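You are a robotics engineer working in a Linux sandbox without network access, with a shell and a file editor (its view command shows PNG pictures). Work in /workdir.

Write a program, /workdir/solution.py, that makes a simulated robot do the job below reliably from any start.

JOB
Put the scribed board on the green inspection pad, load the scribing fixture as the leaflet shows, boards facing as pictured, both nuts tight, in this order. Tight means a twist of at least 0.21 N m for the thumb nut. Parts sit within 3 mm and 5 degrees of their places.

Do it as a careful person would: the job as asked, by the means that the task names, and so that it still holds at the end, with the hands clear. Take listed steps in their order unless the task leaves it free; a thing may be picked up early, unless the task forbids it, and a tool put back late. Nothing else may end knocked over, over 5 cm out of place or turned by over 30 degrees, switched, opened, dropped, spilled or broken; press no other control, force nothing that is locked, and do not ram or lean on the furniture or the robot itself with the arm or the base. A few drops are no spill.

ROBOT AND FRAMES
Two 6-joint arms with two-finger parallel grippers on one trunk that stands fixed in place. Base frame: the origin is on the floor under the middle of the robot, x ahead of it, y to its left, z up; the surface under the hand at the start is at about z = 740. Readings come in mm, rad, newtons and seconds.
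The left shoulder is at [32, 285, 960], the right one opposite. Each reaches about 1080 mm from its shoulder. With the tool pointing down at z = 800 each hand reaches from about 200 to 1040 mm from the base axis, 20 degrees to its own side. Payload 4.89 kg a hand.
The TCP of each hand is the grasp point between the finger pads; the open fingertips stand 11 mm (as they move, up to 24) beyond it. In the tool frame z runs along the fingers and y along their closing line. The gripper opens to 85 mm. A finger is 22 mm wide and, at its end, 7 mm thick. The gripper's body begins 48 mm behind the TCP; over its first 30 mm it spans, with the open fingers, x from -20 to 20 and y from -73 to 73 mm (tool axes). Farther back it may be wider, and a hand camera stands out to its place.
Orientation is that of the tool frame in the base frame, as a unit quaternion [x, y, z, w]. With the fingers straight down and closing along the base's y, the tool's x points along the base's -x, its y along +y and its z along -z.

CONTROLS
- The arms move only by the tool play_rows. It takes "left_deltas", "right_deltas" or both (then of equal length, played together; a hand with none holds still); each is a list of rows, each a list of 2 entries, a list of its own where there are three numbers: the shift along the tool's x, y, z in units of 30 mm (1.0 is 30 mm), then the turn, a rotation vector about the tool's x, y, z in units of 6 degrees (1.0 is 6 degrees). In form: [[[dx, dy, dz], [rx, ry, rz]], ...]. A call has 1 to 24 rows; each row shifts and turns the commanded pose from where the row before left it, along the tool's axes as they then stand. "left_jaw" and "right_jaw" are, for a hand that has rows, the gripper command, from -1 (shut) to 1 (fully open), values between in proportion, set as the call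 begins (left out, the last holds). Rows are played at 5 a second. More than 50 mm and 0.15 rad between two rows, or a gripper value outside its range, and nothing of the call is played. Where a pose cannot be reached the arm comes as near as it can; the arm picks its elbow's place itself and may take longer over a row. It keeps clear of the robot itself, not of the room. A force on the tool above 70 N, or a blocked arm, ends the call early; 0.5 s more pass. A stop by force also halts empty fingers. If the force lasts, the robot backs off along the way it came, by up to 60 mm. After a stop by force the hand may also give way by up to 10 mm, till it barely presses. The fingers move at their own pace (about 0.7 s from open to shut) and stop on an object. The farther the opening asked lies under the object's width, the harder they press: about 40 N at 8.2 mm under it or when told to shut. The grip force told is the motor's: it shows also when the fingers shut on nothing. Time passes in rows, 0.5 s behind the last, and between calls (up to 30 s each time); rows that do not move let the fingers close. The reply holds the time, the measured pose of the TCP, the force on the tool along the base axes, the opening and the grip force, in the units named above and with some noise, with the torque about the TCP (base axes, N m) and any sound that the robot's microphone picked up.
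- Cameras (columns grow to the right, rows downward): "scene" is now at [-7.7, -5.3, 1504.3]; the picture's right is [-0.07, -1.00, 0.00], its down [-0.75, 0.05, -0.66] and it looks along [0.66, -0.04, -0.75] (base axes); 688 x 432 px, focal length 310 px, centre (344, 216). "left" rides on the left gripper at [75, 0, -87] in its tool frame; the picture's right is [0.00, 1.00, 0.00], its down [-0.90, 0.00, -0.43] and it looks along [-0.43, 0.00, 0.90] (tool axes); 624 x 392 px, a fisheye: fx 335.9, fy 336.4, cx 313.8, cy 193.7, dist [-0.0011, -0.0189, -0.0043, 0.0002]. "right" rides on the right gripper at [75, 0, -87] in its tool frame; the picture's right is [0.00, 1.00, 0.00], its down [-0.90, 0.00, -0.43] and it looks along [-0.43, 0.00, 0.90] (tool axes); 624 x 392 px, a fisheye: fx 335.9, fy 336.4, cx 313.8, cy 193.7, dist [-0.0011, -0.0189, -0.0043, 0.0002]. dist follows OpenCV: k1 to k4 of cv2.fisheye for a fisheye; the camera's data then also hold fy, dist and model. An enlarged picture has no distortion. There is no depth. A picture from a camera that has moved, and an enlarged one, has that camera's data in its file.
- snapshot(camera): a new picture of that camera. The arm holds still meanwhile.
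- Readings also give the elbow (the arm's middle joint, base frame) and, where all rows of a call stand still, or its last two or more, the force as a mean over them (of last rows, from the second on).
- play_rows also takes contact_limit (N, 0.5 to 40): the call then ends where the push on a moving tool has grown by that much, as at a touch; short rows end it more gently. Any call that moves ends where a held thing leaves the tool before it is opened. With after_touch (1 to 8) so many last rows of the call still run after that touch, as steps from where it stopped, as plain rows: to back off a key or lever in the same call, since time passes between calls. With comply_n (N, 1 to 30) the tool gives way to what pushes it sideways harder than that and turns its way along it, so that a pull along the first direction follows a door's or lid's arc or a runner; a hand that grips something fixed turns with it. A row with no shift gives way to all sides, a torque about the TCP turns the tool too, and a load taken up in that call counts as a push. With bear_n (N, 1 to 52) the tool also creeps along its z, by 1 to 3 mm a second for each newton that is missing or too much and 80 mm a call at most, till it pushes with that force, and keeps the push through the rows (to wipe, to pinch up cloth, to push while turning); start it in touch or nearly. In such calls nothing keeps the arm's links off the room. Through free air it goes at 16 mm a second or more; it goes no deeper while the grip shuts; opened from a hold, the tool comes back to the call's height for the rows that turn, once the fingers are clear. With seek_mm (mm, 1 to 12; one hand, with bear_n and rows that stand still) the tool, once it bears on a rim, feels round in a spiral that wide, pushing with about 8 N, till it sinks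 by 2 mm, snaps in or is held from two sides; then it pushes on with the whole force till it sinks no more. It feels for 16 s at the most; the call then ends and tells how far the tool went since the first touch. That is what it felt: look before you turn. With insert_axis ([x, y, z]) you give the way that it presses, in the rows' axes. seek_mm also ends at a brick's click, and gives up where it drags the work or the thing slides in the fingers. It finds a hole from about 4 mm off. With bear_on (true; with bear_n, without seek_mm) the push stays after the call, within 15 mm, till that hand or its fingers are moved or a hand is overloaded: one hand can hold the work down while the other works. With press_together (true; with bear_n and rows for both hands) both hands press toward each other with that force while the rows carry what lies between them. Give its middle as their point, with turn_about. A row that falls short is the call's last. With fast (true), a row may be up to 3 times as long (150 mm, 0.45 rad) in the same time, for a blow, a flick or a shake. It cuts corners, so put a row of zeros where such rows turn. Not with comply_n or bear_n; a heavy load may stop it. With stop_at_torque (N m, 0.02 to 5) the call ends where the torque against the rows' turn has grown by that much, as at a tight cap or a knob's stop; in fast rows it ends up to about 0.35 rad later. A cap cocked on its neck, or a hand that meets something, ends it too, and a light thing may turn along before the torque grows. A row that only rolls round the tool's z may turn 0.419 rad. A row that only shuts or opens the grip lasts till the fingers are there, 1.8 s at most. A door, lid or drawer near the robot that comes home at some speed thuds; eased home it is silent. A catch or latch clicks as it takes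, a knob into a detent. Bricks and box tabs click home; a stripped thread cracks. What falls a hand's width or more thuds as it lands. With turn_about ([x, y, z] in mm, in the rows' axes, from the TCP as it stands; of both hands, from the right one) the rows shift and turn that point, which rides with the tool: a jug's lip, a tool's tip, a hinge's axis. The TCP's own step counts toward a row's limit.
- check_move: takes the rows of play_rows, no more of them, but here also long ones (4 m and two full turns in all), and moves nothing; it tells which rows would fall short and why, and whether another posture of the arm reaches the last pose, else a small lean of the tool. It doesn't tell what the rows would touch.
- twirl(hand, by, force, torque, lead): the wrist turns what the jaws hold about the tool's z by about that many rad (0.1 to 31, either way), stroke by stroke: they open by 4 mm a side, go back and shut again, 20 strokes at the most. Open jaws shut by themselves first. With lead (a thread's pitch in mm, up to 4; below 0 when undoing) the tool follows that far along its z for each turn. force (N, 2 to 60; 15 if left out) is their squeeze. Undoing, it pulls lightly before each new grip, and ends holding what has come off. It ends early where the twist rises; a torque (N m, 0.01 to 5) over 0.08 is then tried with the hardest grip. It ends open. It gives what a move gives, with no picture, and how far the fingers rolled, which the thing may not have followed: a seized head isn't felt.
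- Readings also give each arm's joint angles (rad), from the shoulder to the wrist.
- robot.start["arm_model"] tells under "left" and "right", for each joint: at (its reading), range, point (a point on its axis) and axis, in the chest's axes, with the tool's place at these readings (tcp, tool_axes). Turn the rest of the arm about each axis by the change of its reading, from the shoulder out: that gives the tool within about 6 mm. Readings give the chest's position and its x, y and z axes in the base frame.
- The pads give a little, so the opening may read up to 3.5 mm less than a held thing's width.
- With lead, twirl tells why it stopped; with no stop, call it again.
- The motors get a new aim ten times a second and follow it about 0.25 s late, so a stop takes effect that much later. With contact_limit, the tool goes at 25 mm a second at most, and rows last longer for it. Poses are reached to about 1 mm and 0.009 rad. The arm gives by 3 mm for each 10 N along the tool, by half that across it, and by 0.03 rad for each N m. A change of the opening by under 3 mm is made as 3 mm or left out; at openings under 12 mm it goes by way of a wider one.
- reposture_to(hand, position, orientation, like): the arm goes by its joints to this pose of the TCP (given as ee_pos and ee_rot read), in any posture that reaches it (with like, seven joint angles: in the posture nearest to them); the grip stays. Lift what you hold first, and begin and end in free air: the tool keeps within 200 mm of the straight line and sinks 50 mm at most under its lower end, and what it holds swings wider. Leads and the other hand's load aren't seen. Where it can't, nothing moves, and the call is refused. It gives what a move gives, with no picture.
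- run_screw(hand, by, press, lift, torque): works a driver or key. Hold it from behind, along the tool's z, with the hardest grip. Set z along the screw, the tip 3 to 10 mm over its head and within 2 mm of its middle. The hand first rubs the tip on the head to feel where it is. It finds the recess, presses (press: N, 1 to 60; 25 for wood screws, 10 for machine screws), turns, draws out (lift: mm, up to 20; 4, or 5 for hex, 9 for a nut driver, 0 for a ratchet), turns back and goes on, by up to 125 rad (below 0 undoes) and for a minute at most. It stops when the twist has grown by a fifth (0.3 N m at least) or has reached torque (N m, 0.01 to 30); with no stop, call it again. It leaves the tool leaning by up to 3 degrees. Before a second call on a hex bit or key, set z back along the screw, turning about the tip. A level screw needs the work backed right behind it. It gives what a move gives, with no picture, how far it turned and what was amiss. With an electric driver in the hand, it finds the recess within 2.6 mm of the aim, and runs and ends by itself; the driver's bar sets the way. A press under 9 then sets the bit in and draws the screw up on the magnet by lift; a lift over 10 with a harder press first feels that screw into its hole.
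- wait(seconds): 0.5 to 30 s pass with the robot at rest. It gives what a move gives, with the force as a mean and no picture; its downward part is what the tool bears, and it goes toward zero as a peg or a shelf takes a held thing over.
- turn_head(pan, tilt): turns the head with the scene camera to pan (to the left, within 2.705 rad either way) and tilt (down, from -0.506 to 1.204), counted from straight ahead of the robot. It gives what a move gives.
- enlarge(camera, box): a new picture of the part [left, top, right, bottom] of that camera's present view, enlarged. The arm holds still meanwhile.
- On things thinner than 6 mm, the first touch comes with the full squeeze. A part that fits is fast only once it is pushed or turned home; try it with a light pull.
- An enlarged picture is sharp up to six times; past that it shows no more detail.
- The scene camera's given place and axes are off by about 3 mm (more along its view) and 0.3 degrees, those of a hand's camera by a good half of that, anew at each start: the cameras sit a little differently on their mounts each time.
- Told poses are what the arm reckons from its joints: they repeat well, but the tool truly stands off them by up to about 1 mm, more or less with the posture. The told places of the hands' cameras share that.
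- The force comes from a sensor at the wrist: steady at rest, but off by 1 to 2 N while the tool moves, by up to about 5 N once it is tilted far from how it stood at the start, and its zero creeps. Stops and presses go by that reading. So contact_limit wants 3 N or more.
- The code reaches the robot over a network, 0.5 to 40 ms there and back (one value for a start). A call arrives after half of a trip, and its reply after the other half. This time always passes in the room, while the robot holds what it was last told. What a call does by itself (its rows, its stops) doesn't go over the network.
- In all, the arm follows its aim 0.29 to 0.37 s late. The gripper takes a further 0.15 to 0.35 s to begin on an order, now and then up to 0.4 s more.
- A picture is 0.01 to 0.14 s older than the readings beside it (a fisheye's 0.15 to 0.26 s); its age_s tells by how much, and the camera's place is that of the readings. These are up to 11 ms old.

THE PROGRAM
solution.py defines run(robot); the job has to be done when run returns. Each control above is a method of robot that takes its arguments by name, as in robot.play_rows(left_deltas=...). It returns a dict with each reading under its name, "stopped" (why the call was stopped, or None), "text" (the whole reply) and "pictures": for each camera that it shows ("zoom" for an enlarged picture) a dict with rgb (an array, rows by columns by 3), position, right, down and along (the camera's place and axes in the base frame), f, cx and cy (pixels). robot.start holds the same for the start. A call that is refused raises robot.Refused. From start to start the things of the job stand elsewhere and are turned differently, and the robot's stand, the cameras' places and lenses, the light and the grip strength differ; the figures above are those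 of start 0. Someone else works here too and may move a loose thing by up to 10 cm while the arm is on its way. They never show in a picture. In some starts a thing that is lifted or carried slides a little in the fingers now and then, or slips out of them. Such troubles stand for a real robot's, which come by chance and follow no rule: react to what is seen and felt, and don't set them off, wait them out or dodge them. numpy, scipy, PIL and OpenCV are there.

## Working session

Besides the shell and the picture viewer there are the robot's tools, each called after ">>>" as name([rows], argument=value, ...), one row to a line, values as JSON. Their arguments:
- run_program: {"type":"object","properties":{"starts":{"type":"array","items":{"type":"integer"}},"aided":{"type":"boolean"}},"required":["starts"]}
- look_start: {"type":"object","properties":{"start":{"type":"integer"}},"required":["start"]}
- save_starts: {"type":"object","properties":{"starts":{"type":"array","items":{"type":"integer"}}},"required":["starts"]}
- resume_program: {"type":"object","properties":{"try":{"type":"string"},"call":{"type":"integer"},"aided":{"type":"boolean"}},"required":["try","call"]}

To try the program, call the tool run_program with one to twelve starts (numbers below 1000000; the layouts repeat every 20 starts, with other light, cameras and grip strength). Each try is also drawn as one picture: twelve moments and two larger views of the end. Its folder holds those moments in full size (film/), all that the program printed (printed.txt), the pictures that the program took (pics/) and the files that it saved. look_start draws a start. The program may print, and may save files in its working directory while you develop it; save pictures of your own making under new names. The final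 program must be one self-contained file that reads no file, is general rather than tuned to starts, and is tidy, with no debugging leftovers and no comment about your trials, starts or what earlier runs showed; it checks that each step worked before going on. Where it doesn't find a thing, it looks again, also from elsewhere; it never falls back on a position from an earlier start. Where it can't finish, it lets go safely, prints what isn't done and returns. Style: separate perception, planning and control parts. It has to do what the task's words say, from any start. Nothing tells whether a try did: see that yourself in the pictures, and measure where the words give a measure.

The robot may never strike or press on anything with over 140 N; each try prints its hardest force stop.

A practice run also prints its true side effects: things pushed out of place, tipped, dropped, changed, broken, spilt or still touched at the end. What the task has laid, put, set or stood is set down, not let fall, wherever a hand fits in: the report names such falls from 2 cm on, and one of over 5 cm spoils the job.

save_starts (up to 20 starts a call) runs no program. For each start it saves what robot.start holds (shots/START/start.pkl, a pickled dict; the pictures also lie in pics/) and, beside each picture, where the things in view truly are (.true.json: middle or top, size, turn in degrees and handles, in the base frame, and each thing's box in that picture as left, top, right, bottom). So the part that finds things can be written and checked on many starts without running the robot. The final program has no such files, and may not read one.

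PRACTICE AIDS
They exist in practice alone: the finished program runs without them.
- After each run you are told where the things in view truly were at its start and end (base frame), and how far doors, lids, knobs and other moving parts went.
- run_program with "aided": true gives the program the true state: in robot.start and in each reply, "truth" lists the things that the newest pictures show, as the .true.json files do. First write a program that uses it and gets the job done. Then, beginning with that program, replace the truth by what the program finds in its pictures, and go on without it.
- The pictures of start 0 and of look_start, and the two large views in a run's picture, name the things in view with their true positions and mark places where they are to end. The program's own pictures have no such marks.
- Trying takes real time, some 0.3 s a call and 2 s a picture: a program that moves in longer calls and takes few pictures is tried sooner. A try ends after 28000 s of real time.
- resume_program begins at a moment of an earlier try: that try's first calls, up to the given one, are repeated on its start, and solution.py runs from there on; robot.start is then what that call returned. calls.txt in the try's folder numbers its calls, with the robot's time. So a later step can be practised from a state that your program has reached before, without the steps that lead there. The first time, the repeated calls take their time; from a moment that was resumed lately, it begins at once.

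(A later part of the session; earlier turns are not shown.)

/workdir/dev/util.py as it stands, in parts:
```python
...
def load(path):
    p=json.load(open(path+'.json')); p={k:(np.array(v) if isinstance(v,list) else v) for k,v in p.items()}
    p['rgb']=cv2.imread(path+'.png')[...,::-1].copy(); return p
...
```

View /workdir/out/a.png

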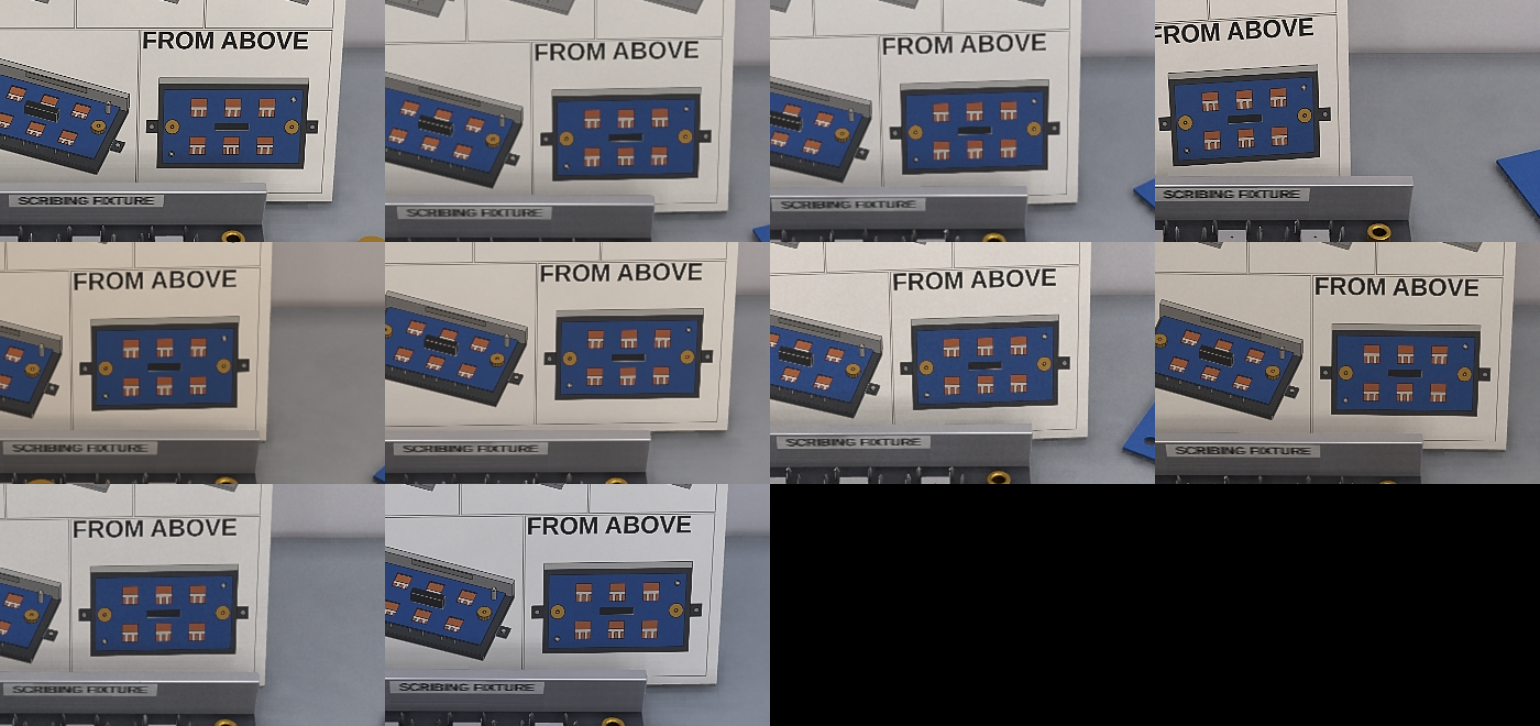

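View /workdir/out/b.png

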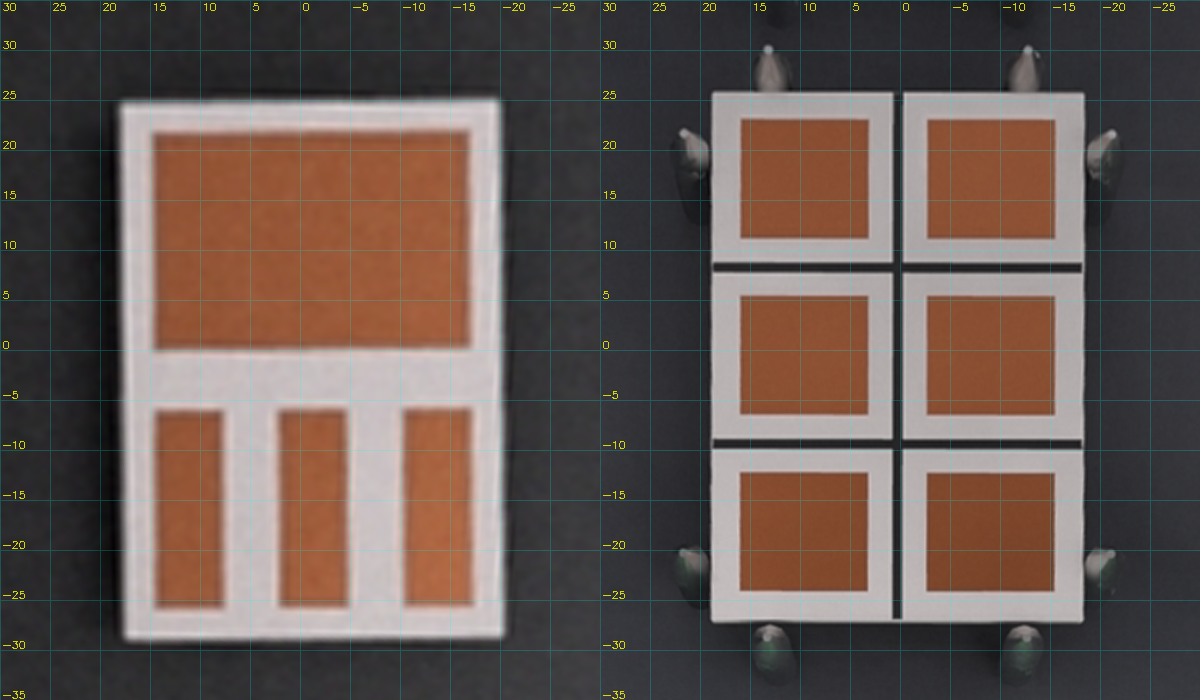

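```bash
cd /workdir; mkdir -p src; cat > src/10_geometry.py <<'EOF'
"""Unload the scribed board and load the scribing fixture as its leaflet shows.

Order of work: scribed board to the green pad, six copper boards into the nests
(large copper field toward the fence), two locating pins into the bushes, the
window mask over pins and studs, two thumb nuts screwed tight.

Lengths are in mm and angles in rad. A pose is a 4 x 4 matrix. The frame of a
part lies in the middle of its top face, with z up.
"""
from collections import namedtuple

import cv2
import numpy as np
from scipy.optimize import least_squares
from scipy.spatial.transform import Rotation

# =============================================================================
# Geometry: poses and the dimensions of the things
# =============================================================================

TABLE_Z = 740.0
POINT_DOWN = np.diag([-1.0, 1.0, -1.0, 1.0])

# The fixture's frame lies level with the nests' tops, x toward the fence.
NEST_HEIGHT = 24.0
BASE_HALF, BASE_TOP = (80.0, 138.0), -10.0
NESTS = [(x, y) for x in (36.0, -36.0) for y in (-64.0, 0.0, 64.0)]
NEST_HALF = (23.0, 11.0)
NEST_DOTS = np.array([(x + d, y, 0.0) for x, y in NESTS for d in (-14, 0, 14)])
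GUIDE_PINS = [(x + i * a, y + j * b) for x, y in NESTS for a, b in ((29, 13), (21, 21))
              for i in (-1, 1) for j in (-1, 1)]
GUIDE_TOP = 4.0
BUSHES, BUSH_RADIUS, BUSH_TOP = [(-52.0, 113.0), (52.0, -113.0)], 9.0, 2.0
STUDS, STUD_TOP, SPACER_RADIUS, SPACER_TOP = [(0.0, 113.0), (0.0, -113.0)], 22.0, 8.0, 5.0
FENCE_X, FENCE_TOP = (80.0, 92.0), 26.0

# The leaflet leans back somewhere behind this line of the fixture's frame.
LEAFLET_FOOT, LEAFLET_SLOPE, LEAFLET_SPAN, LEAFLET_HEIGHT = 108.0, 0.5, (-225.0, 340.0), 270.0

BOARD_HALF, BOARD_THICKNESS = (27.0, 19.0), 1.6
BOARD_COPPER = [(13.0, 0.0, 11.0, 16.0)] + [(-14.0, y, 10.0, 3.5) for y in (-12.5, 0, 12.5)]
SCRIBED_COPPER = [(x, y, 6.0, 6.5) for x in (-18, 0, 18) for y in (-9.5, 9.5)]
FEED_HEIGHT, PAD_HEIGHT, PAD_HALF = 18.0, 2.0, (45.0, 75.0)

PIN_RADIUS, PIN_LENGTH, PIN_CHAMFER = 5.0, 44.0, 1.5
HOLDER_HALF, HOLDER_HEIGHT, HOLDER_FLOOR, HOLDER_HOLES = (95.0, 22.5), 16.0, 4.0, (27.0, 72.0)

MASK_HALF, MASK_HEIGHT, MASK_SEAT = (70.0, 130.0), 6.3, 8.0
MASK_WINDOWS = [(x, y, 17.0, 15.0) for x, y in NESTS]
MASK_HOLES = [(x, y, 5.5) for x, y in BUSHES] + [(x, y, 4.25) for x, y in STUDS]
HANDLE_HALF, HANDLE_HEIGHT = (6.0, 32.0), 23.7

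NUT_RADIUS, NUT_HEIGHT, NUT_RIM, NUT_BORE, THREAD_PITCH = 13.8, 14.6, 10.0, 3.25, 1.0


def pose(position=(0.0, 0.0, 0.0), yaw=0.0, turn=None):
    """Pose at a position, turned about z or by a rotation vector."""
    matrix = np.eye(4)
    matrix[:3, :3] = Rotation.from_rotvec([0, 0, yaw] if turn is None else turn).as_matrix()
    matrix[:3, 3] = position
    return matrix


def inverse(frame):
    return np.linalg.inv(frame)


def apply(frame, points):
    return np.asarray(points, float) @ frame[:3, :3].T + frame[:3, 3]


def shifted(frame, shift):
    """The pose moved along the base axes."""
    return pose(shift) @ frame


def raised(frame, height):
    return shifted(frame, (0, 0, height))


def turn_between(first, second):
    """Rotation vector, in base axes, from the first pose to the second."""
    return Rotation.from_matrix(second[:3, :3] @ first[:3, :3].T).as_rotvec()


def yaw_of(frame):
    """Turn about the vertical that is left when the tilt is taken out."""
    return float(np.arctan2(frame[1, 0] - frame[0, 1], frame[0, 0] + frame[1, 1]))


def tilt_of(frame):
    return float(np.arccos(np.clip(frame[2, 2], -1, 1)))


def distance(first, second):
    """Level distance between two poses."""
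    return float(np.linalg.norm(first[:2, 3] - second[:2, 3]))


def wrap(angle):
    return (angle + np.pi) % (2 * np.pi) - np.pi


def corners(half_x, half_y, heights=(0.0,)):
    return np.array([(i * half_x, j * half_y, z) for i in (-1, 1) for j in (-1, 1) for z in heights])


def tip_reach(opening):
    """How far the fingertips stand beyond the TCP; they swing on 57 mm links."""
    return np.sqrt(57.15 ** 2 - (opening / 2 - 6.0) ** 2) - 33.0


def gripper_boxes(opening):
    """Boxes (low corner, high corner) in the tool frame that enclose the gripper."""
    tip, inner = tip_reach(opening), opening / 2
    boxes = [((-40, -73, -160), (40, 73, -48))]
    for half_width, thickness, start, end in ((11, 7.5, tip - 6, tip), (11, 11, tip - 12, tip - 5),
                                              (11, 14, tip - 40, tip - 11), (20, 34, -48, tip - 38)):
        boxes.append(((-half_width, inner, start), (half_width, inner + thickness, end)))
        boxes.append(((-half_width, -inner - thickness, start), (half_width, -inner, end)))
    return np.array(boxes, float)


EOF
cat > src/20_perception.py <<'EOF'
# =============================================================================
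# Perception: pictures in, poses out
# =============================================================================

TABLE_COLOUR = np.array([124.0, 129.0, 139.0])
HUES = {"copper": (5, 30, 0.38), "brass": (31, 66, 0.45), "green": (95, 165, 0.28),
        "blue": (200, 240, 0.36)}

Match = namedtuple("Match", "score pose")
Fit = namedtuple("Fit", "pose support")
Edges = namedtuple("Edges", "points along outward channel sign")


def camera_pose(picture):
    frame = pose(picture["position"])
    frame[:3, :3] = np.column_stack([picture["right"], picture["down"], picture["along"]])
    return frame


def to_pixels(lens, local):
    """Pixels of points given in a camera's frame, through its own lens."""
    x, y, z = np.moveaxis(local, -1, 0)
    if lens.get("model") == "fisheye":
        radius = np.maximum(np.hypot(x, y), 1e-9)
        angle = np.arctan2(radius, z)
        scale = angle * np.polyval([*lens["dist"][::-1], 1.0], angle ** 2) / radius
    else:
        scale = 1.0 / np.maximum(z, 1e-3)
    return np.stack([lens["cx"] + lens["f"] * x * scale,
                     lens["cy"] + lens.get("fy", lens["f"]) * y * scale], -1)


def sample(image, pixels, border=cv2.BORDER_REPLICATE):
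    pixels = pixels.astype(np.float32)
    return cv2.remap(image, pixels[..., 0], pixels[..., 1], cv2.INTER_LINEAR, borderMode=border)


def white_balance(picture):
    """Channel gains that give the table top its known colour."""
    grid = np.mgrid[330:760:6, -520:520:6]
    table = np.stack([grid[0], grid[1], np.full(grid[0].shape, TABLE_Z)], -1)
    pixels = to_pixels(picture, apply(inverse(camera_pose(picture)), table))
    colours = sample(picture["rgb"], pixels, cv2.BORDER_CONSTANT).reshape(-1, 3).astype(float)
    colours = colours[(colours.min(1) > 55) & (colours.min(1) > 0.72 * colours.max(1))]
    return TABLE_COLOUR / np.median(colours, axis=0)


class View:
    """A white-balanced picture with the pose of its camera."""

    def __init__(self, picture, gains, mount=np.eye(4), tool=None, opening=None):
        self.lens = picture
        self.told = camera_pose(picture)
        self.pose = self.told @ mount
        self.tool, self.opening = tool, opening
        self.rgb = cv2.GaussianBlur((picture["rgb"] * gains).astype(np.float32), (0, 0), 0.8)
        self._channels = {}

    @property
    def eye(self):
        return self.pose[:3, 3]

    def project(self, points):
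        return to_pixels(self.lens, apply(inverse(self.pose), points))

    def scale(self, point):
        """Pixels per mm at a point."""
        return self.lens["f"] / max(apply(inverse(self.pose), point)[2], 1.0)

    def at_height(self, point, z):
        """The point of height z on the same line of sight."""
        ray = point - self.eye
        return self.eye + ray * (z - self.eye[2]) / ray[2]

    def sees(self, points):
        """Which points are in the picture and not behind the hand's own gripper."""
        pixels = self.project(points)
        height, width = self.rgb.shape[:2]
        seen = np.all((pixels > 4) & (pixels < (width - 5, height - 5)), axis=-1)
        if self.tool is not None:
            eye = apply(inverse(self.tool), self.eye)
            rays = apply(inverse(self.tool), points) - eye + 1e-9
            for low, high in gripper_boxes(self.opening):
                first, second = (low - 0.7 - eye) / rays, (high + 0.7 - eye) / rays
                enter = np.minimum(first, second).max(-1)
                seen &= ~((enter < np.maximum(first, second).min(-1)) & (enter < 1))
        return seen

    def channel(self, name):
        if name not in self._channels:
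            self._channels[name] = self._make_channel(name).astype(np.float32)
        return self._channels[name]

    def _make_channel(self, name):
        red, green, blue = np.moveaxis(self.rgb, -1, 0)
        if name in HUES:
            low, high, least = HUES[name]
            hue, saturation, value = np.moveaxis(cv2.cvtColor(self.rgb, cv2.COLOR_RGB2HSV), -1, 0)
            return (hue > low) & (hue < high) & (saturation > least) & (value > 40)
        return {"grey": lambda: (red + green + blue) / 3, "white": lambda: blue,
                "yellowness": lambda: (red + green) / 2 - blue, "blueness": lambda: blue - red,
                "dark": lambda: np.clip((100 - self.channel("grey")) / 20, 0, 1)}[name]()

    def rectify(self, name, frame, half, step):
        """A channel on the x-y plane of a frame; rows run along x, columns along y."""
        counts = np.round(np.array(half) / step).astype(int)
        grid = np.mgrid[-counts[0]:counts[0] + 1, -counts[1]:counts[1] + 1] * step
        points = np.stack([grid[0], grid[1], np.zeros(grid[0].shape)], -1)
        image = self.channel(name)
        blur = 0.4 * step * self.scale(frame[:3, 3])
        if blur > 1:
            image = cv2.GaussianBlur(image, (0, 0), blur)
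        border = cv2.BORDER_REPLICATE if name == "grey" else cv2.BORDER_CONSTANT
        return sample(image, self.project(apply(frame, points)), border), points


# ---- Finding things: patterns matched in rectified pictures ------------------

Pattern = namedtuple("Pattern", "channel radius step yaws least regions")


def in_rectangles(x, y, rectangles, margin=0.0):
    return np.any([(abs(x - cx) < hx + margin) & (abs(y - cy) < hy + margin)
                   for cx, cy, hx, hy in rectangles], axis=0)


def board_regions(copper):
    def regions(x, y):
        field = in_rectangles(x, y, copper)
        return field, in_rectangles(x, y, [(0, 0, *BOARD_HALF)], 1.0) & ~field
    return regions


def slab_regions(half, margin, holes=()):
    def regions(x, y):
        solid = in_rectangles(x, y, [(0, 0, *half)])
        if holes:
            solid &= ~in_rectangles(x, y, holes)
        return solid, in_rectangles(x, y, [(0, 0, *half)], margin) & ~solid
    return regions


def nut_regions(x, y):
    radius = np.hypot(x, y)
    return (radius > 5) & (radius < NUT_RADIUS), (radius > NUT_RADIUS + 6) & (radius < 24)


def degrees(start, stop, step):
    return np.radians(np.arange(start, stop, step))


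FIXTURE_PATTERN = Pattern("dark", 175, 2.0, degrees(-45, 46, 3), 0.5,
                          slab_regions(BASE_HALF, 10, [(*n, *NEST_HALF) for n in NESTS]))
PAD_PATTERN = Pattern("green", 105, 2.0, degrees(-90, 90, 5), 0.5, slab_regions(PAD_HALF, 10))
MASK_PATTERN = Pattern("blue", 165, 2.0, degrees(-90, 90, 2), 0.55,
                       slab_regions(MASK_HALF, 10, MASK_WINDOWS))
HOLDER_PATTERN = Pattern("grey", 115, 1.5, degrees(0, 180, 2), 30, slab_regions(HOLDER_HALF, 10))
BOARD_PATTERN = Pattern("copper", 35, 1.0, degrees(0, 360, 4), 0.5, board_regions(BOARD_COPPER))
SCRIBED_PATTERN = Pattern("copper", 35, 1.0, degrees(-90, 90, 4), 0.5, board_regions(SCRIBED_COPPER))
NUT_PATTERN = Pattern("brass", 25, 1.0, [0.0], 0.6, nut_regions)


def match(view, pattern, centre, half, apart):
    """Places on a level plane where the pattern fits, best first.

    The score is the channel's mean inside the pattern less its mean around it.
    """
    frame = pose(centre)
    image, points = view.rectify(pattern.channel, frame, np.add(half, (pattern.radius,) * 2),
                                 pattern.step)
    count = int(round(pattern.radius / pattern.step))
    u, v = np.mgrid[-count:count + 1, -count:count + 1] * pattern.step
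    points = points[count:-count, count:-count]
    scores, yaws = np.full(points.shape[:2], -np.inf), np.zeros(points.shape[:2])
    for yaw in pattern.yaws:
        c, s = np.cos(yaw), np.sin(yaw)
        inside, around = pattern.regions(c * u + s * v, c * v - s * u)
        weights = (inside / inside.sum() - around / around.sum()).astype(np.float32)
        score = cv2.matchTemplate(image, weights, cv2.TM_CCORR)
        yaws[score > scores] = yaw
        scores = np.maximum(scores, score)
    found = []
    while scores.max() > pattern.least:
        best = np.unravel_index(scores.argmax(), scores.shape)
        near = np.linalg.norm(points - points[best], axis=-1)
        top = (near < 4 * pattern.step) & (scores > 0.98 * scores[best])
        found.append(Match(scores[best], pose(apply(frame, points[top].mean(0)), yaws[best])))
        scores[near < apart] = -np.inf
    return found


def shown_on_leaflet(view, point, fixture):
    """Whether the line of sight to a point passes where the leaflet may stand."""
    eye, target = apply(inverse(fixture), [view.eye, point]) + (0, 0, NEST_HEIGHT)
    before, behind = (p[0] - LEAFLET_FOOT - LEAFLET_SLOPE * p[2] for p in (eye, target))
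    if before >= 0 or behind <= 0:
        return False
    crossing = eye + (target - eye) * before / (before - behind)
    return LEAFLET_SPAN[0] < crossing[1] < LEAFLET_SPAN[1] and crossing[2] < LEAFLET_HEIGHT


# ---- Measuring things: outlines fitted to the edges in pictures --------------

def line_edges(start, end, outward, channel, sign, spacing):
    """Edge points on a line; with sign 1 the channel falls outward, with 0 either way."""
    start, end = np.array(start, float), np.array(end, float)
    length = np.linalg.norm(end - start)
    shares = np.linspace(1.2 / length, 1 - 1.2 / length, max(2, int(length / spacing)))[:, None]
    ones = np.ones_like(shares)
    return Edges(start + shares * (end - start), ones * (end - start) / length,
                 ones * np.array(outward, float), channel, sign)


def rectangle_edges(rectangle, channel, sign, spacing):
    x, y, hx, hy = rectangle
    return ([line_edges((x + i * hx, y - hy, 0), (x + i * hx, y + hy, 0), (i, 0, 0), channel, sign, spacing)
             for i in (-1, 1)] +
            [line_edges((x - hx, y + j * hy, 0), (x + hx, y + j * hy, 0), (0, j, 0), channel, sign, spacing)
             for j in (-1, 1)])


def arc_edges(centre, radius, channel, sign, count, middle=0.0, half_span=np.pi):
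    angles = middle + half_span * (2 * (np.arange(count) + 0.5) / count - 1)
    outward = np.stack([np.cos(angles), np.sin(angles), np.zeros(count)], -1)
    return Edges(np.add(centre, radius * outward), np.cross((0, 0, 1.0), outward), outward, channel, sign)


def cylinder_edges(eye, radius, top, bottom, channel, sign, spacing):
    """Outline of a cylinder about z as seen from an eye above it."""
    facing = np.arctan2(eye[1], eye[0])
    grazing = np.arccos(min(radius / max(np.hypot(eye[0], eye[1]), 1e-6), 1.0))
    count = int(np.pi * radius / spacing)
    edges = [arc_edges((0, 0, top), radius, channel, sign, count, facing + np.pi, np.pi - grazing)]
    if grazing > 1.0:
        edges.append(arc_edges((0, 0, bottom), radius, channel, sign, count, facing, grazing))
        for angle in (facing - grazing, facing + grazing):
            side = np.array([np.cos(angle), np.sin(angle), 0.0])
            edges.append(line_edges(radius * side + (0, 0, top), radius * side + (0, 0, bottom),
                                    side, channel, sign, spacing))
    return edges


def board_outline(copper):
    edges = [e for field in copper for e in rectangle_edges(field, "white", -1, 2.0)]
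    return lambda eye: edges


def mask_outline(eye):
    """Edges of the mask's top face that hide what lies below them, as seen from the eye."""
    edges = rectangle_edges((0, 0, *MASK_HALF), "blueness", 1, 4.0)
    edges += [e for window in MASK_WINDOWS for e in rectangle_edges(window, "blueness", -1, 3.0)]
    edges += [arc_edges((x, y, 0), radius, "blueness", -1, 16) for x, y, radius in MASK_HOLES]
    clean = []
    for e in edges:
        rays = eye - e.points
        behind_handle = e.points + rays * (HANDLE_HEIGHT / rays[:, 2:])
        hidden = np.any([in_rectangles(*(e.points + share * (behind_handle - e.points))[:, :2].T,
                                       [(0, 0, *HANDLE_HALF)], 1.5) for share in np.linspace(0, 1, 6)], axis=0)
        keep = (e.sign * np.sum(rays * e.outward, -1) < 0) & ~hidden
        clean.append(Edges(e.points[keep], e.along[keep], e.outward[keep], e.channel, e.sign))
    return clean


def nut_outline(eye):
    facing = np.arctan2(eye[1], eye[0])
    return (cylinder_edges(eye, NUT_RADIUS, -0.4, -NUT_RIM, "yellowness", 1, 1.2) +
            [arc_edges((0, 0, 0), NUT_BORE, "yellowness", -1, 30)] +
            [arc_edges((0, 0, -0.4), NUT_RADIUS, "yellowness", 1, 20, facing, 1.2)] * int(np.hypot(*eye[:2]) > 30))


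def pin_outline(free_length):
    """Outline of a pin of which this length, from its top, is in the open."""
    def outline(eye):
        bottom = -min(free_length, PIN_LENGTH - PIN_CHAMFER)
        return (cylinder_edges(eye, PIN_RADIUS, -PIN_CHAMFER, bottom, "grey", 0, 0.8) +
                [arc_edges((0, 0, 0), PIN_RADIUS - PIN_CHAMFER, "grey", 0, 30)])
    return outline


def find_edge_points(view, frame, outline, reach):
    """Search the picture across each visible outline point for its edge.

    Returns the outline points, the pixels found, the normals in the picture,
    the edges' signs and which of the points have an edge.
    """
    parts = [e for e in outline(apply(inverse(frame), view.eye)) if len(e.points)]
    points, along, outward = (np.vstack([e[k] for e in parts]) for k in range(3))
    names = np.concatenate([[e.channel] * len(e.points) for e in parts])
    signs = np.concatenate([[e.sign] * len(e.points) for e in parts])
    seen = view.sees(apply(frame, points))
    points, along, outward, names, signs = (a[seen] for a in (points, along, outward, names, signs))
    pixels = view.project(apply(frame, points))
    tangents = view.project(apply(frame, points + 0.05 * along)) - pixels
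    tangents /= np.linalg.norm(tangents, axis=1, keepdims=True) + 1e-12
    normals = tangents[:, ::-1] * (1, -1)
    normals *= np.sign(np.sum(normals * (view.project(apply(frame, points + 0.05 * outward)) - pixels), 1))[:, None]

    span = int(np.ceil(reach * view.scale(frame[:3, 3]))) + 2
    steps = np.arange(-span - 1, span + 2)
    profiles = np.zeros((len(points), len(steps)))
    for name in set(names):
        rows = names == name
        for aside in (-2, 0, 2):
            middle = pixels[rows] + aside * tangents[rows]
            profiles[rows] += sample(view.channel(name), middle[:, None] + steps[:, None] * normals[rows, None]) / 3
    slopes = profiles[:, :-2] - profiles[:, 2:]
    slopes = np.where(signs[:, None] == 0, abs(slopes), slopes * signs[:, None])
    peaks = (slopes[:, 1:-1] >= slopes[:, :-2]) & (slopes[:, 1:-1] >= slopes[:, 2:])
    merit = peaks * slopes[:, 1:-1] * np.exp(-(steps[2:-2] / span) ** 2)
    best, rows = merit.argmax(1) + 1, np.arange(len(points))
    before, peak, after = slopes[rows, best - 1], slopes[rows, best], slopes[rows, best + 1]
    offsets = steps[best + 1] + np.clip(0.5 * (before - after) / (before - 2 * peak + after - 1e-9), -1, 1)
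    found = (merit.max(1, initial=0) > 0) & (peak > np.where(signs == 0, 3.0, 6.0))
    return points, pixels + offsets[:, None] * normals, normals, signs, found


def fit_outline(views, outline, start, freedom, reaches):
    """Move a pose till its outline lies on the edges in the pictures.

    freedom gives how far the pose may be off at the start: shifts along and
    turns about its own axes. Support is the share of the outline with an edge.
    """
    freedom = np.append(freedom, 0.5)
    change, support = np.zeros(7), 0.0

    def placed(values):
        return start @ pose(values[:3], turn=values[3:6])

    for reach in reaches:
        searches = [(view, *find_edge_points(view, placed(change), outline, reach)) for view in views]
        found = np.concatenate([search[-1] for search in searches])
        if found.sum() < 15:
            return Fit(start, 0.0)
        pixel = 1.0 / np.mean([view.scale(start[:3, 3]) for view in views])

        def misses(values):
            frame = placed(values)
            return pixel * np.concatenate(
                [np.sum((view.project(apply(frame, points)) - pixels) * normals, 1) + signs * values[6]
                 for view, points, pixels, normals, signs, _ in searches])[found]

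        width = max(0.2 * reach, 0.7 * pixel)
        for _ in range(4):
            miss = misses(change)
            slopes = np.column_stack([(misses(change + step) - miss) / 1e-5 for step in 1e-5 * np.eye(7)])
            weights = 1.0 / (1.0 + (miss / width) ** 2) ** 2 / (3 * width) ** 2
            normal = slopes.T @ (slopes * weights[:, None]) + np.diag(freedom ** -2.0)
            change = change - np.linalg.solve(normal, slopes.T @ (weights * miss) + change / freedom ** 2)
        support = np.sum(abs(misses(change)) < max(0.25, 1.2 * pixel)) / len(found)
    return Fit(placed(change), float(support))


def find_dots(view, fixture):
    """The nests' dark dots that this view shows: their indices and their pixels."""
    indices, pixels = [], []
    for index in np.flatnonzero(view.sees(apply(fixture, NEST_DOTS))):
        frame = fixture @ pose(NEST_DOTS[index])
        patch, points = view.rectify("grey", frame, (6.0, 6.0), 0.15)
        level = np.median(patch)
        darkest = np.unravel_index(cv2.GaussianBlur(patch, (0, 0), 5).argmin(), patch.shape)
        radius = np.linalg.norm(points - points[darkest], axis=-1)
        ring = patch[(radius > 2.2) & (radius < 3.0)]
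        if (abs(points[darkest]).max() > 3.8 or patch[darkest] > 0.7 * level or
                ring.min() < 0.8 * level or level < 90):
            continue
        weights = np.clip(0.9 * ring.mean() - patch, 0, None) * (radius < 2.2)
        indices.append(index)
        pixels.append(view.project(apply(frame, np.tensordot(weights, points, 2) / weights.sum())))
    return np.array(indices, int), np.array(pixels).reshape(-1, 2)


def calibrate(sightings, fixture):
    """Camera mounting error and fixture pose from the dots in several views.

    The fixture's height is taken as given. Returns both and the typical miss in mm.
    """
    def unpack(values):
        return (pose(values[:3], turn=values[3:6]),
                fixture @ pose((values[6], values[7], 0), turn=values[8:11]))

    def misses(values):
        mount, frame = unpack(values)
        return np.concatenate([
            ((to_pixels(view.lens, apply(inverse(view.told @ mount) @ frame, NEST_DOTS[indices])) - pixels)
             / view.scale(frame[:3, 3])).ravel() for view, indices, pixels in sightings])

    spread = np.array([3, 3, 3, 0.005, 0.005, 0.005, 20, 20, 0.002, 0.002, 0.2])
    values = least_squares(lambda v: np.append(misses(v) / 0.3, v / spread), np.zeros(11),
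                           loss="soft_l1", x_scale=spread).x
    return (*unpack(values), float(np.median(abs(misses(values)))))


EOF
cat > dev/t_scene.py <<'EOF'
import sys,glob,time; sys.path.insert(0,'dev')
from util import load, save
import pickle, json
exec(open('src/10_geometry.py').read()+open('src/20_perception.py').read())
np.set_printoptions(precision=1, suppress=True, linewidth=200)
for s in range(20):
    d=pickle.load(open(f'shots/{s}/start.pkl','rb'))
    if s%4==0: print([np.round(white_balance(d['pictures'][c]),2).tolist() for c in ('scene','left','right')])
for s in range(10):
    P=f'runs/006_start{s}/pics/'; T=pickle.load(open(f'runs/006_start{s}/truth.pkl','rb'))
    g=white_balance(load(P+'000_scene')); V=[View(load(P+f'00{i}_zoom'),g) for i in (4,5,6)]
    t=time.time()
    def show(name,ms,tn):
        tr=np.array([x.get('centre',x.get('top')) for x in T if x['name']==tn])
        print('  ',name,' '.join(f"{m.score:.2f}/{np.linalg.norm(tr[:,:2]-m.pose[:2,3],axis=1).min():.0f}" for m in ms[:9]),end=';')
    F=match(V[1],FIXTURE_PATTERN,(700,0,760),(250,350),100); fx=F[0].pose
    print(s,[f'{m.score:.2f}' for m in F],fx[:3,3],round(np.degrees(yaw_of(fx))),end='')
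    ok=lambda v,ms:[m for m in ms if not shown_on_leaflet(v,m.pose[:3,3],fx)]
    show('pad',match(V[1],PAD_PATTERN,(600,0,742),(250,250),100),'green inspection pad')
    show('mask',ok(V[0],match(V[0],MASK_PATTERN,(700,-330,746),(320,300),100)),'window mask')
    show('holder',ok(V[0],match(V[0],HOLDER_PATTERN,(650,-300,756),(320,300),100)),'pin holder')
    show('nut',ok(V[0],match(V[0],NUT_PATTERN._replace(least=0.3),(650,-280,752),(320,330),20)),'thumb nut')
    show('boards',ok(V[2],match(V[2],BOARD_PATTERN._replace(least=0.3),(680,350,760),(250,230),35)),'small copper board')
    show('scribed',ok(V[1],match(V[1],SCRIBED_PATTERN._replace(least=0.3),fx[:3,3]+(0,0,6),(90,130),35)),'scribed board')
    print(' t',round(time.time()-t,1))
EOF
python3 dev/t_scene.py
```

```text
[[0.95, 0.97, 1.0], [1.05, 1.08, 1.09], [1.03, 1.05, 1.07]]
[[0.99, 1.06, 1.15], [1.02, 1.08, 1.19], [0.96, 0.94, 0.97]]
[[1.01, 1.02, 1.02], [1.05, 1.04, 1.03], [0.98, 0.98, 0.97]]
[[0.89, 0.88, 0.9], [0.88, 0.89, 0.89], [0.89, 0.87, 0.86]]
[[0.9, 0.93, 1.01], [0.94, 0.99, 1.06], [1.02, 1.0, 1.01]]Traceback (most recent call last):
  File "/workdir/dev/t_scene.py", line 16, in <module>
    F=match(V[1],FIXTURE_PATTERN,(700,0,760),(250,350),100); fx=F[0].pose
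                                                                ~^^^
IndexError: list index out of range
```

```bash
cd /workdir; cat > /tmp/a.py <<'EOF'
import sys,glob,time; sys.path.insert(0,'dev')
from util import load, save
exec(open('src/10_geometry.py').read()+open('src/20_perception.py').read())
P='runs/006_start0/pics/'; g=white_balance(load(P+'000_scene')); v=View(load(P+'005_zoom'),g)
im,_=v.rectify('grey',pose((700,0,760)),(250,350),1.0); d,_=v.rectify('dark',pose((700,0,760)),(250,350),1.0)
cv2.imwrite('out/a.png',np.hstack([im,d*255])[::-1,::-1])
print(im[215-70,330],im[215,330+32],im[215+36,330+64],im[50,330],im[215,330-125])
print(match(v,FIXTURE_PATTERN._replace(least=0.1),(700,0,760),(250,350),100)[:2])
EOF
python3 /tmp/a.py
```

```text
60.28626 59.7178 141.84607 93.871605 60.507328
[Match(score=np.float64(0.4389630854129791), pose=array([[  1.  ,   0.  ,   0.  , 675.33],
       [  0.  ,   1.  ,   0.  , -20.67],
       [  0.  ,   0.  ,   1.  , 760.  ],
       [  0.  ,   0.  ,   0.  ,   1.  ]])), Match(score=np.float64(0.33685410022735596), pose=array([[  0.91,   0.41,   0.  , 618.4 ],
       [ -0.41,   0.91,  -0.  , 345.2 ],
       [ -0.  ,   0.  ,   1.  , 760.  ],
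       [  0.  ,   0.  ,   0.  ,   1.  ]]))][ WARN:0@0.333] global loadsave.cpp:1063 imwrite_ Unsupported depth image for selected encoder is fallbacked to CV_8U.
```

View /workdir/out/a.png

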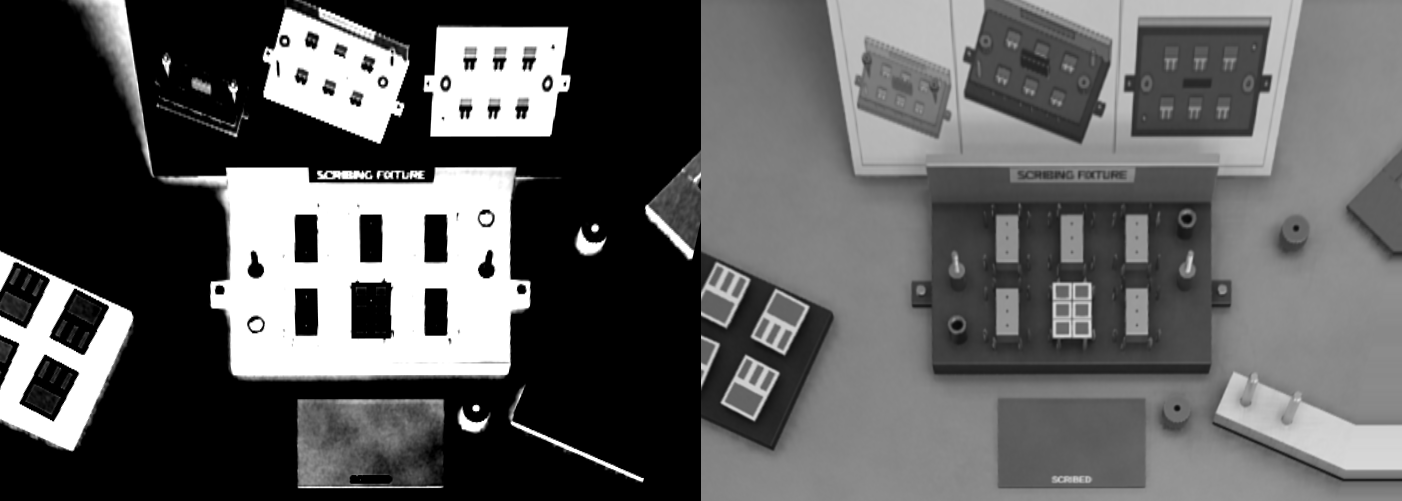

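```bash
cd /workdir; python3 - <<'EOF'
s=open('src/20_perception.py').read()
s=s.replace('''FIXTURE_PATTERN = Pattern("dark", 175, 2.0, degrees(-45, 46, 3), 0.5,
                          slab_regions(BASE_HALF, 10, [(*n, *NEST_HALF) for n in NESTS]))''','''FIXTURE_PATTERN = Pattern("dark", 160, 2.0, degrees(-45, 46, 3), 0.6, fixture_regions)''')
s=s.replace('''def nut_regions(x, y):''','''def fixture_regions(x, y):
    nests = in_rectangles(x, y, [(*nest, *NEST_HALF) for nest in NESTS])
    return in_rectangles(x, y, [(0, 0, *BASE_HALF)], -8.0) & ~nests, nests


def nut_regions(x, y):''')
s=s.replace('np.clip((100 - self.channel("grey")) / 20, 0, 1)','np.clip((120 - self.channel("grey")) / 40, 0, 1)')
s=s.replace('''def sample(image, pixels, border=cv2.BORDER_REPLICATE):
    pixels = pixels.astype(np.float32)
    return cv2.remap(image, pixels[..., 0], pixels[..., 1], cv2.INTER_LINEAR, borderMode=border)''','''def sample(image, pixels, outside=None):
    """Image values at the pixels; beyond the image, the given value or the nearest."""
    pixels = pixels.astype(np.float32)
    return cv2.remap(image, pixels[..., 0], pixels[..., 1], cv2.INTER_LINEAR, borderValue=outside or 0,
                     borderMode=cv2.BORDER_REPLICATE if outside is None else cv2.BORDER_CONSTANT)''')
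s=s.replace('sample(picture["rgb"], pixels, cv2.BORDER_CONSTANT)','sample(picture["rgb"], pixels, 0)')
s=s.replace('''        border = cv2.BORDER_REPLICATE if name == "grey" else cv2.BORDER_CONSTANT
        return sample(image, self.project(apply(frame, points)), border), points''','''        outside = TABLE_COLOUR.mean() if name == "grey" else 0.0
        return sample(image, self.project(apply(frame, points)), outside), points''')
open('src/20_perception.py','w').write(s)
EOF
python3 dev/t_scene.py | tail -10
```

```text
0 ['0.86'] [675. -20. 760.] 0   pad 0.91/5;   mask 0.77/10;   holder 77.55/5 34.18/100;   nut 0.99/6 0.98/7 0.57/108;   boards 0.86/5 0.85/5 0.85/6 0.84/6 0.83/6 0.83/6;   scribed 0.78/7; t 1.3
1 ['0.89'] [713.  30. 760.] 0   pad 0.96/5;   mask 0.80/8;   holder 76.42/6 32.71/97;   nut 0.98/7 0.97/7 0.59/65;   boards 0.81/4 0.79/5 0.78/4 0.75/5 0.74/5 0.73/5;   scribed 0.63/5; t 1.3
2 ['0.89'] [721.  36. 760.] 0   pad 0.92/5;   mask 0.77/8;   holder 71.91/6 30.71/206 30.70/98;   nut 0.99/7 0.82/24 0.46/44;   boards 0.75/5 0.75/5 0.74/5 0.73/5 0.72/6 0.70/5;   scribed 0.62/6; t 1.3
3 ['0.85'] [782. -13. 760.] 0   pad 0.89/12;   mask 0.68/14;   holder 70.55/9 35.33/99 31.13/298;   nut 0.99/10 0.99/12 0.59/328;   boards 0.86/15 0.85/15 0.85/16 0.84/13 0.84/15 0.84/14;   scribed 0.78/14; t 1.3
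4 ['0.87'] [768.7 -16.7 760. ] 0   pad 0.93/3;   mask 0.75/5;   holder 76.38/5 33.22/99 31.76/103 30.59/317;   nut 0.98/5 0.64/145;   boards 0.80/3 0.76/3 0.75/3 0.75/3 0.73/3 0.72/4;   scribed 0.60/3; t 1.3
5 ['0.89'] [669. -22. 760.] 0   pad 0.96/2;   mask 0.80/3;   holder 74.53/3 31.96/103;   nut 1.00/14 0.98/3 0.63/86;   boards 0.83/3 0.82/1 0.81/2 0.80/3 0.80/2 0.78/3;   scribed 0.63/2; t 1.3
6 ['0.86'] [724.  33. 760.] 0   pad 0.97/5;   mask 0.77/7;   holder 66.46/6;   nut 0.98/6 0.98/6 0.59/258;   boards 0.77/5 0.77/5 0.77/5 0.76/5 0.75/5 0.75/5;   scribed 0.64/6; t 1.3
7 ['0.86'] [718.  81. 760.] 0   pad 0.93/1;   mask 0.78/4;   holder 79.56/2 36.22/99;   nut 0.99/2 0.97/3 0.30/97;   boards 0.82/2 0.82/2 0.80/2 0.79/2 0.79/2 0.78/1;   scribed 0.65/1; t 1.3
8 ['0.89'] [671. -16. 760.] 0   pad 0.95/5;   mask 0.85/7;   holder 75.87/6 33.69/94;   nut 1.00/15 0.98/7 0.59/88;   boards 0.76/4 0.75/5 0.75/4 0.74/5 0.74/5 0.73/5;   scribed 0.67/5; t 1.3
9 ['0.85'] [673. -17. 760.] 0   pad 0.92/5;   mask 0.78/4;   holder 68.44/3 32.34/280;   nut 0.99/4 0.99/5 0.58/254;   boards 0.82/8 0.82/8 0.81/7 0.81/8 0.80/8 0.80/8;   scribed 0.71/6; t 1.3
```

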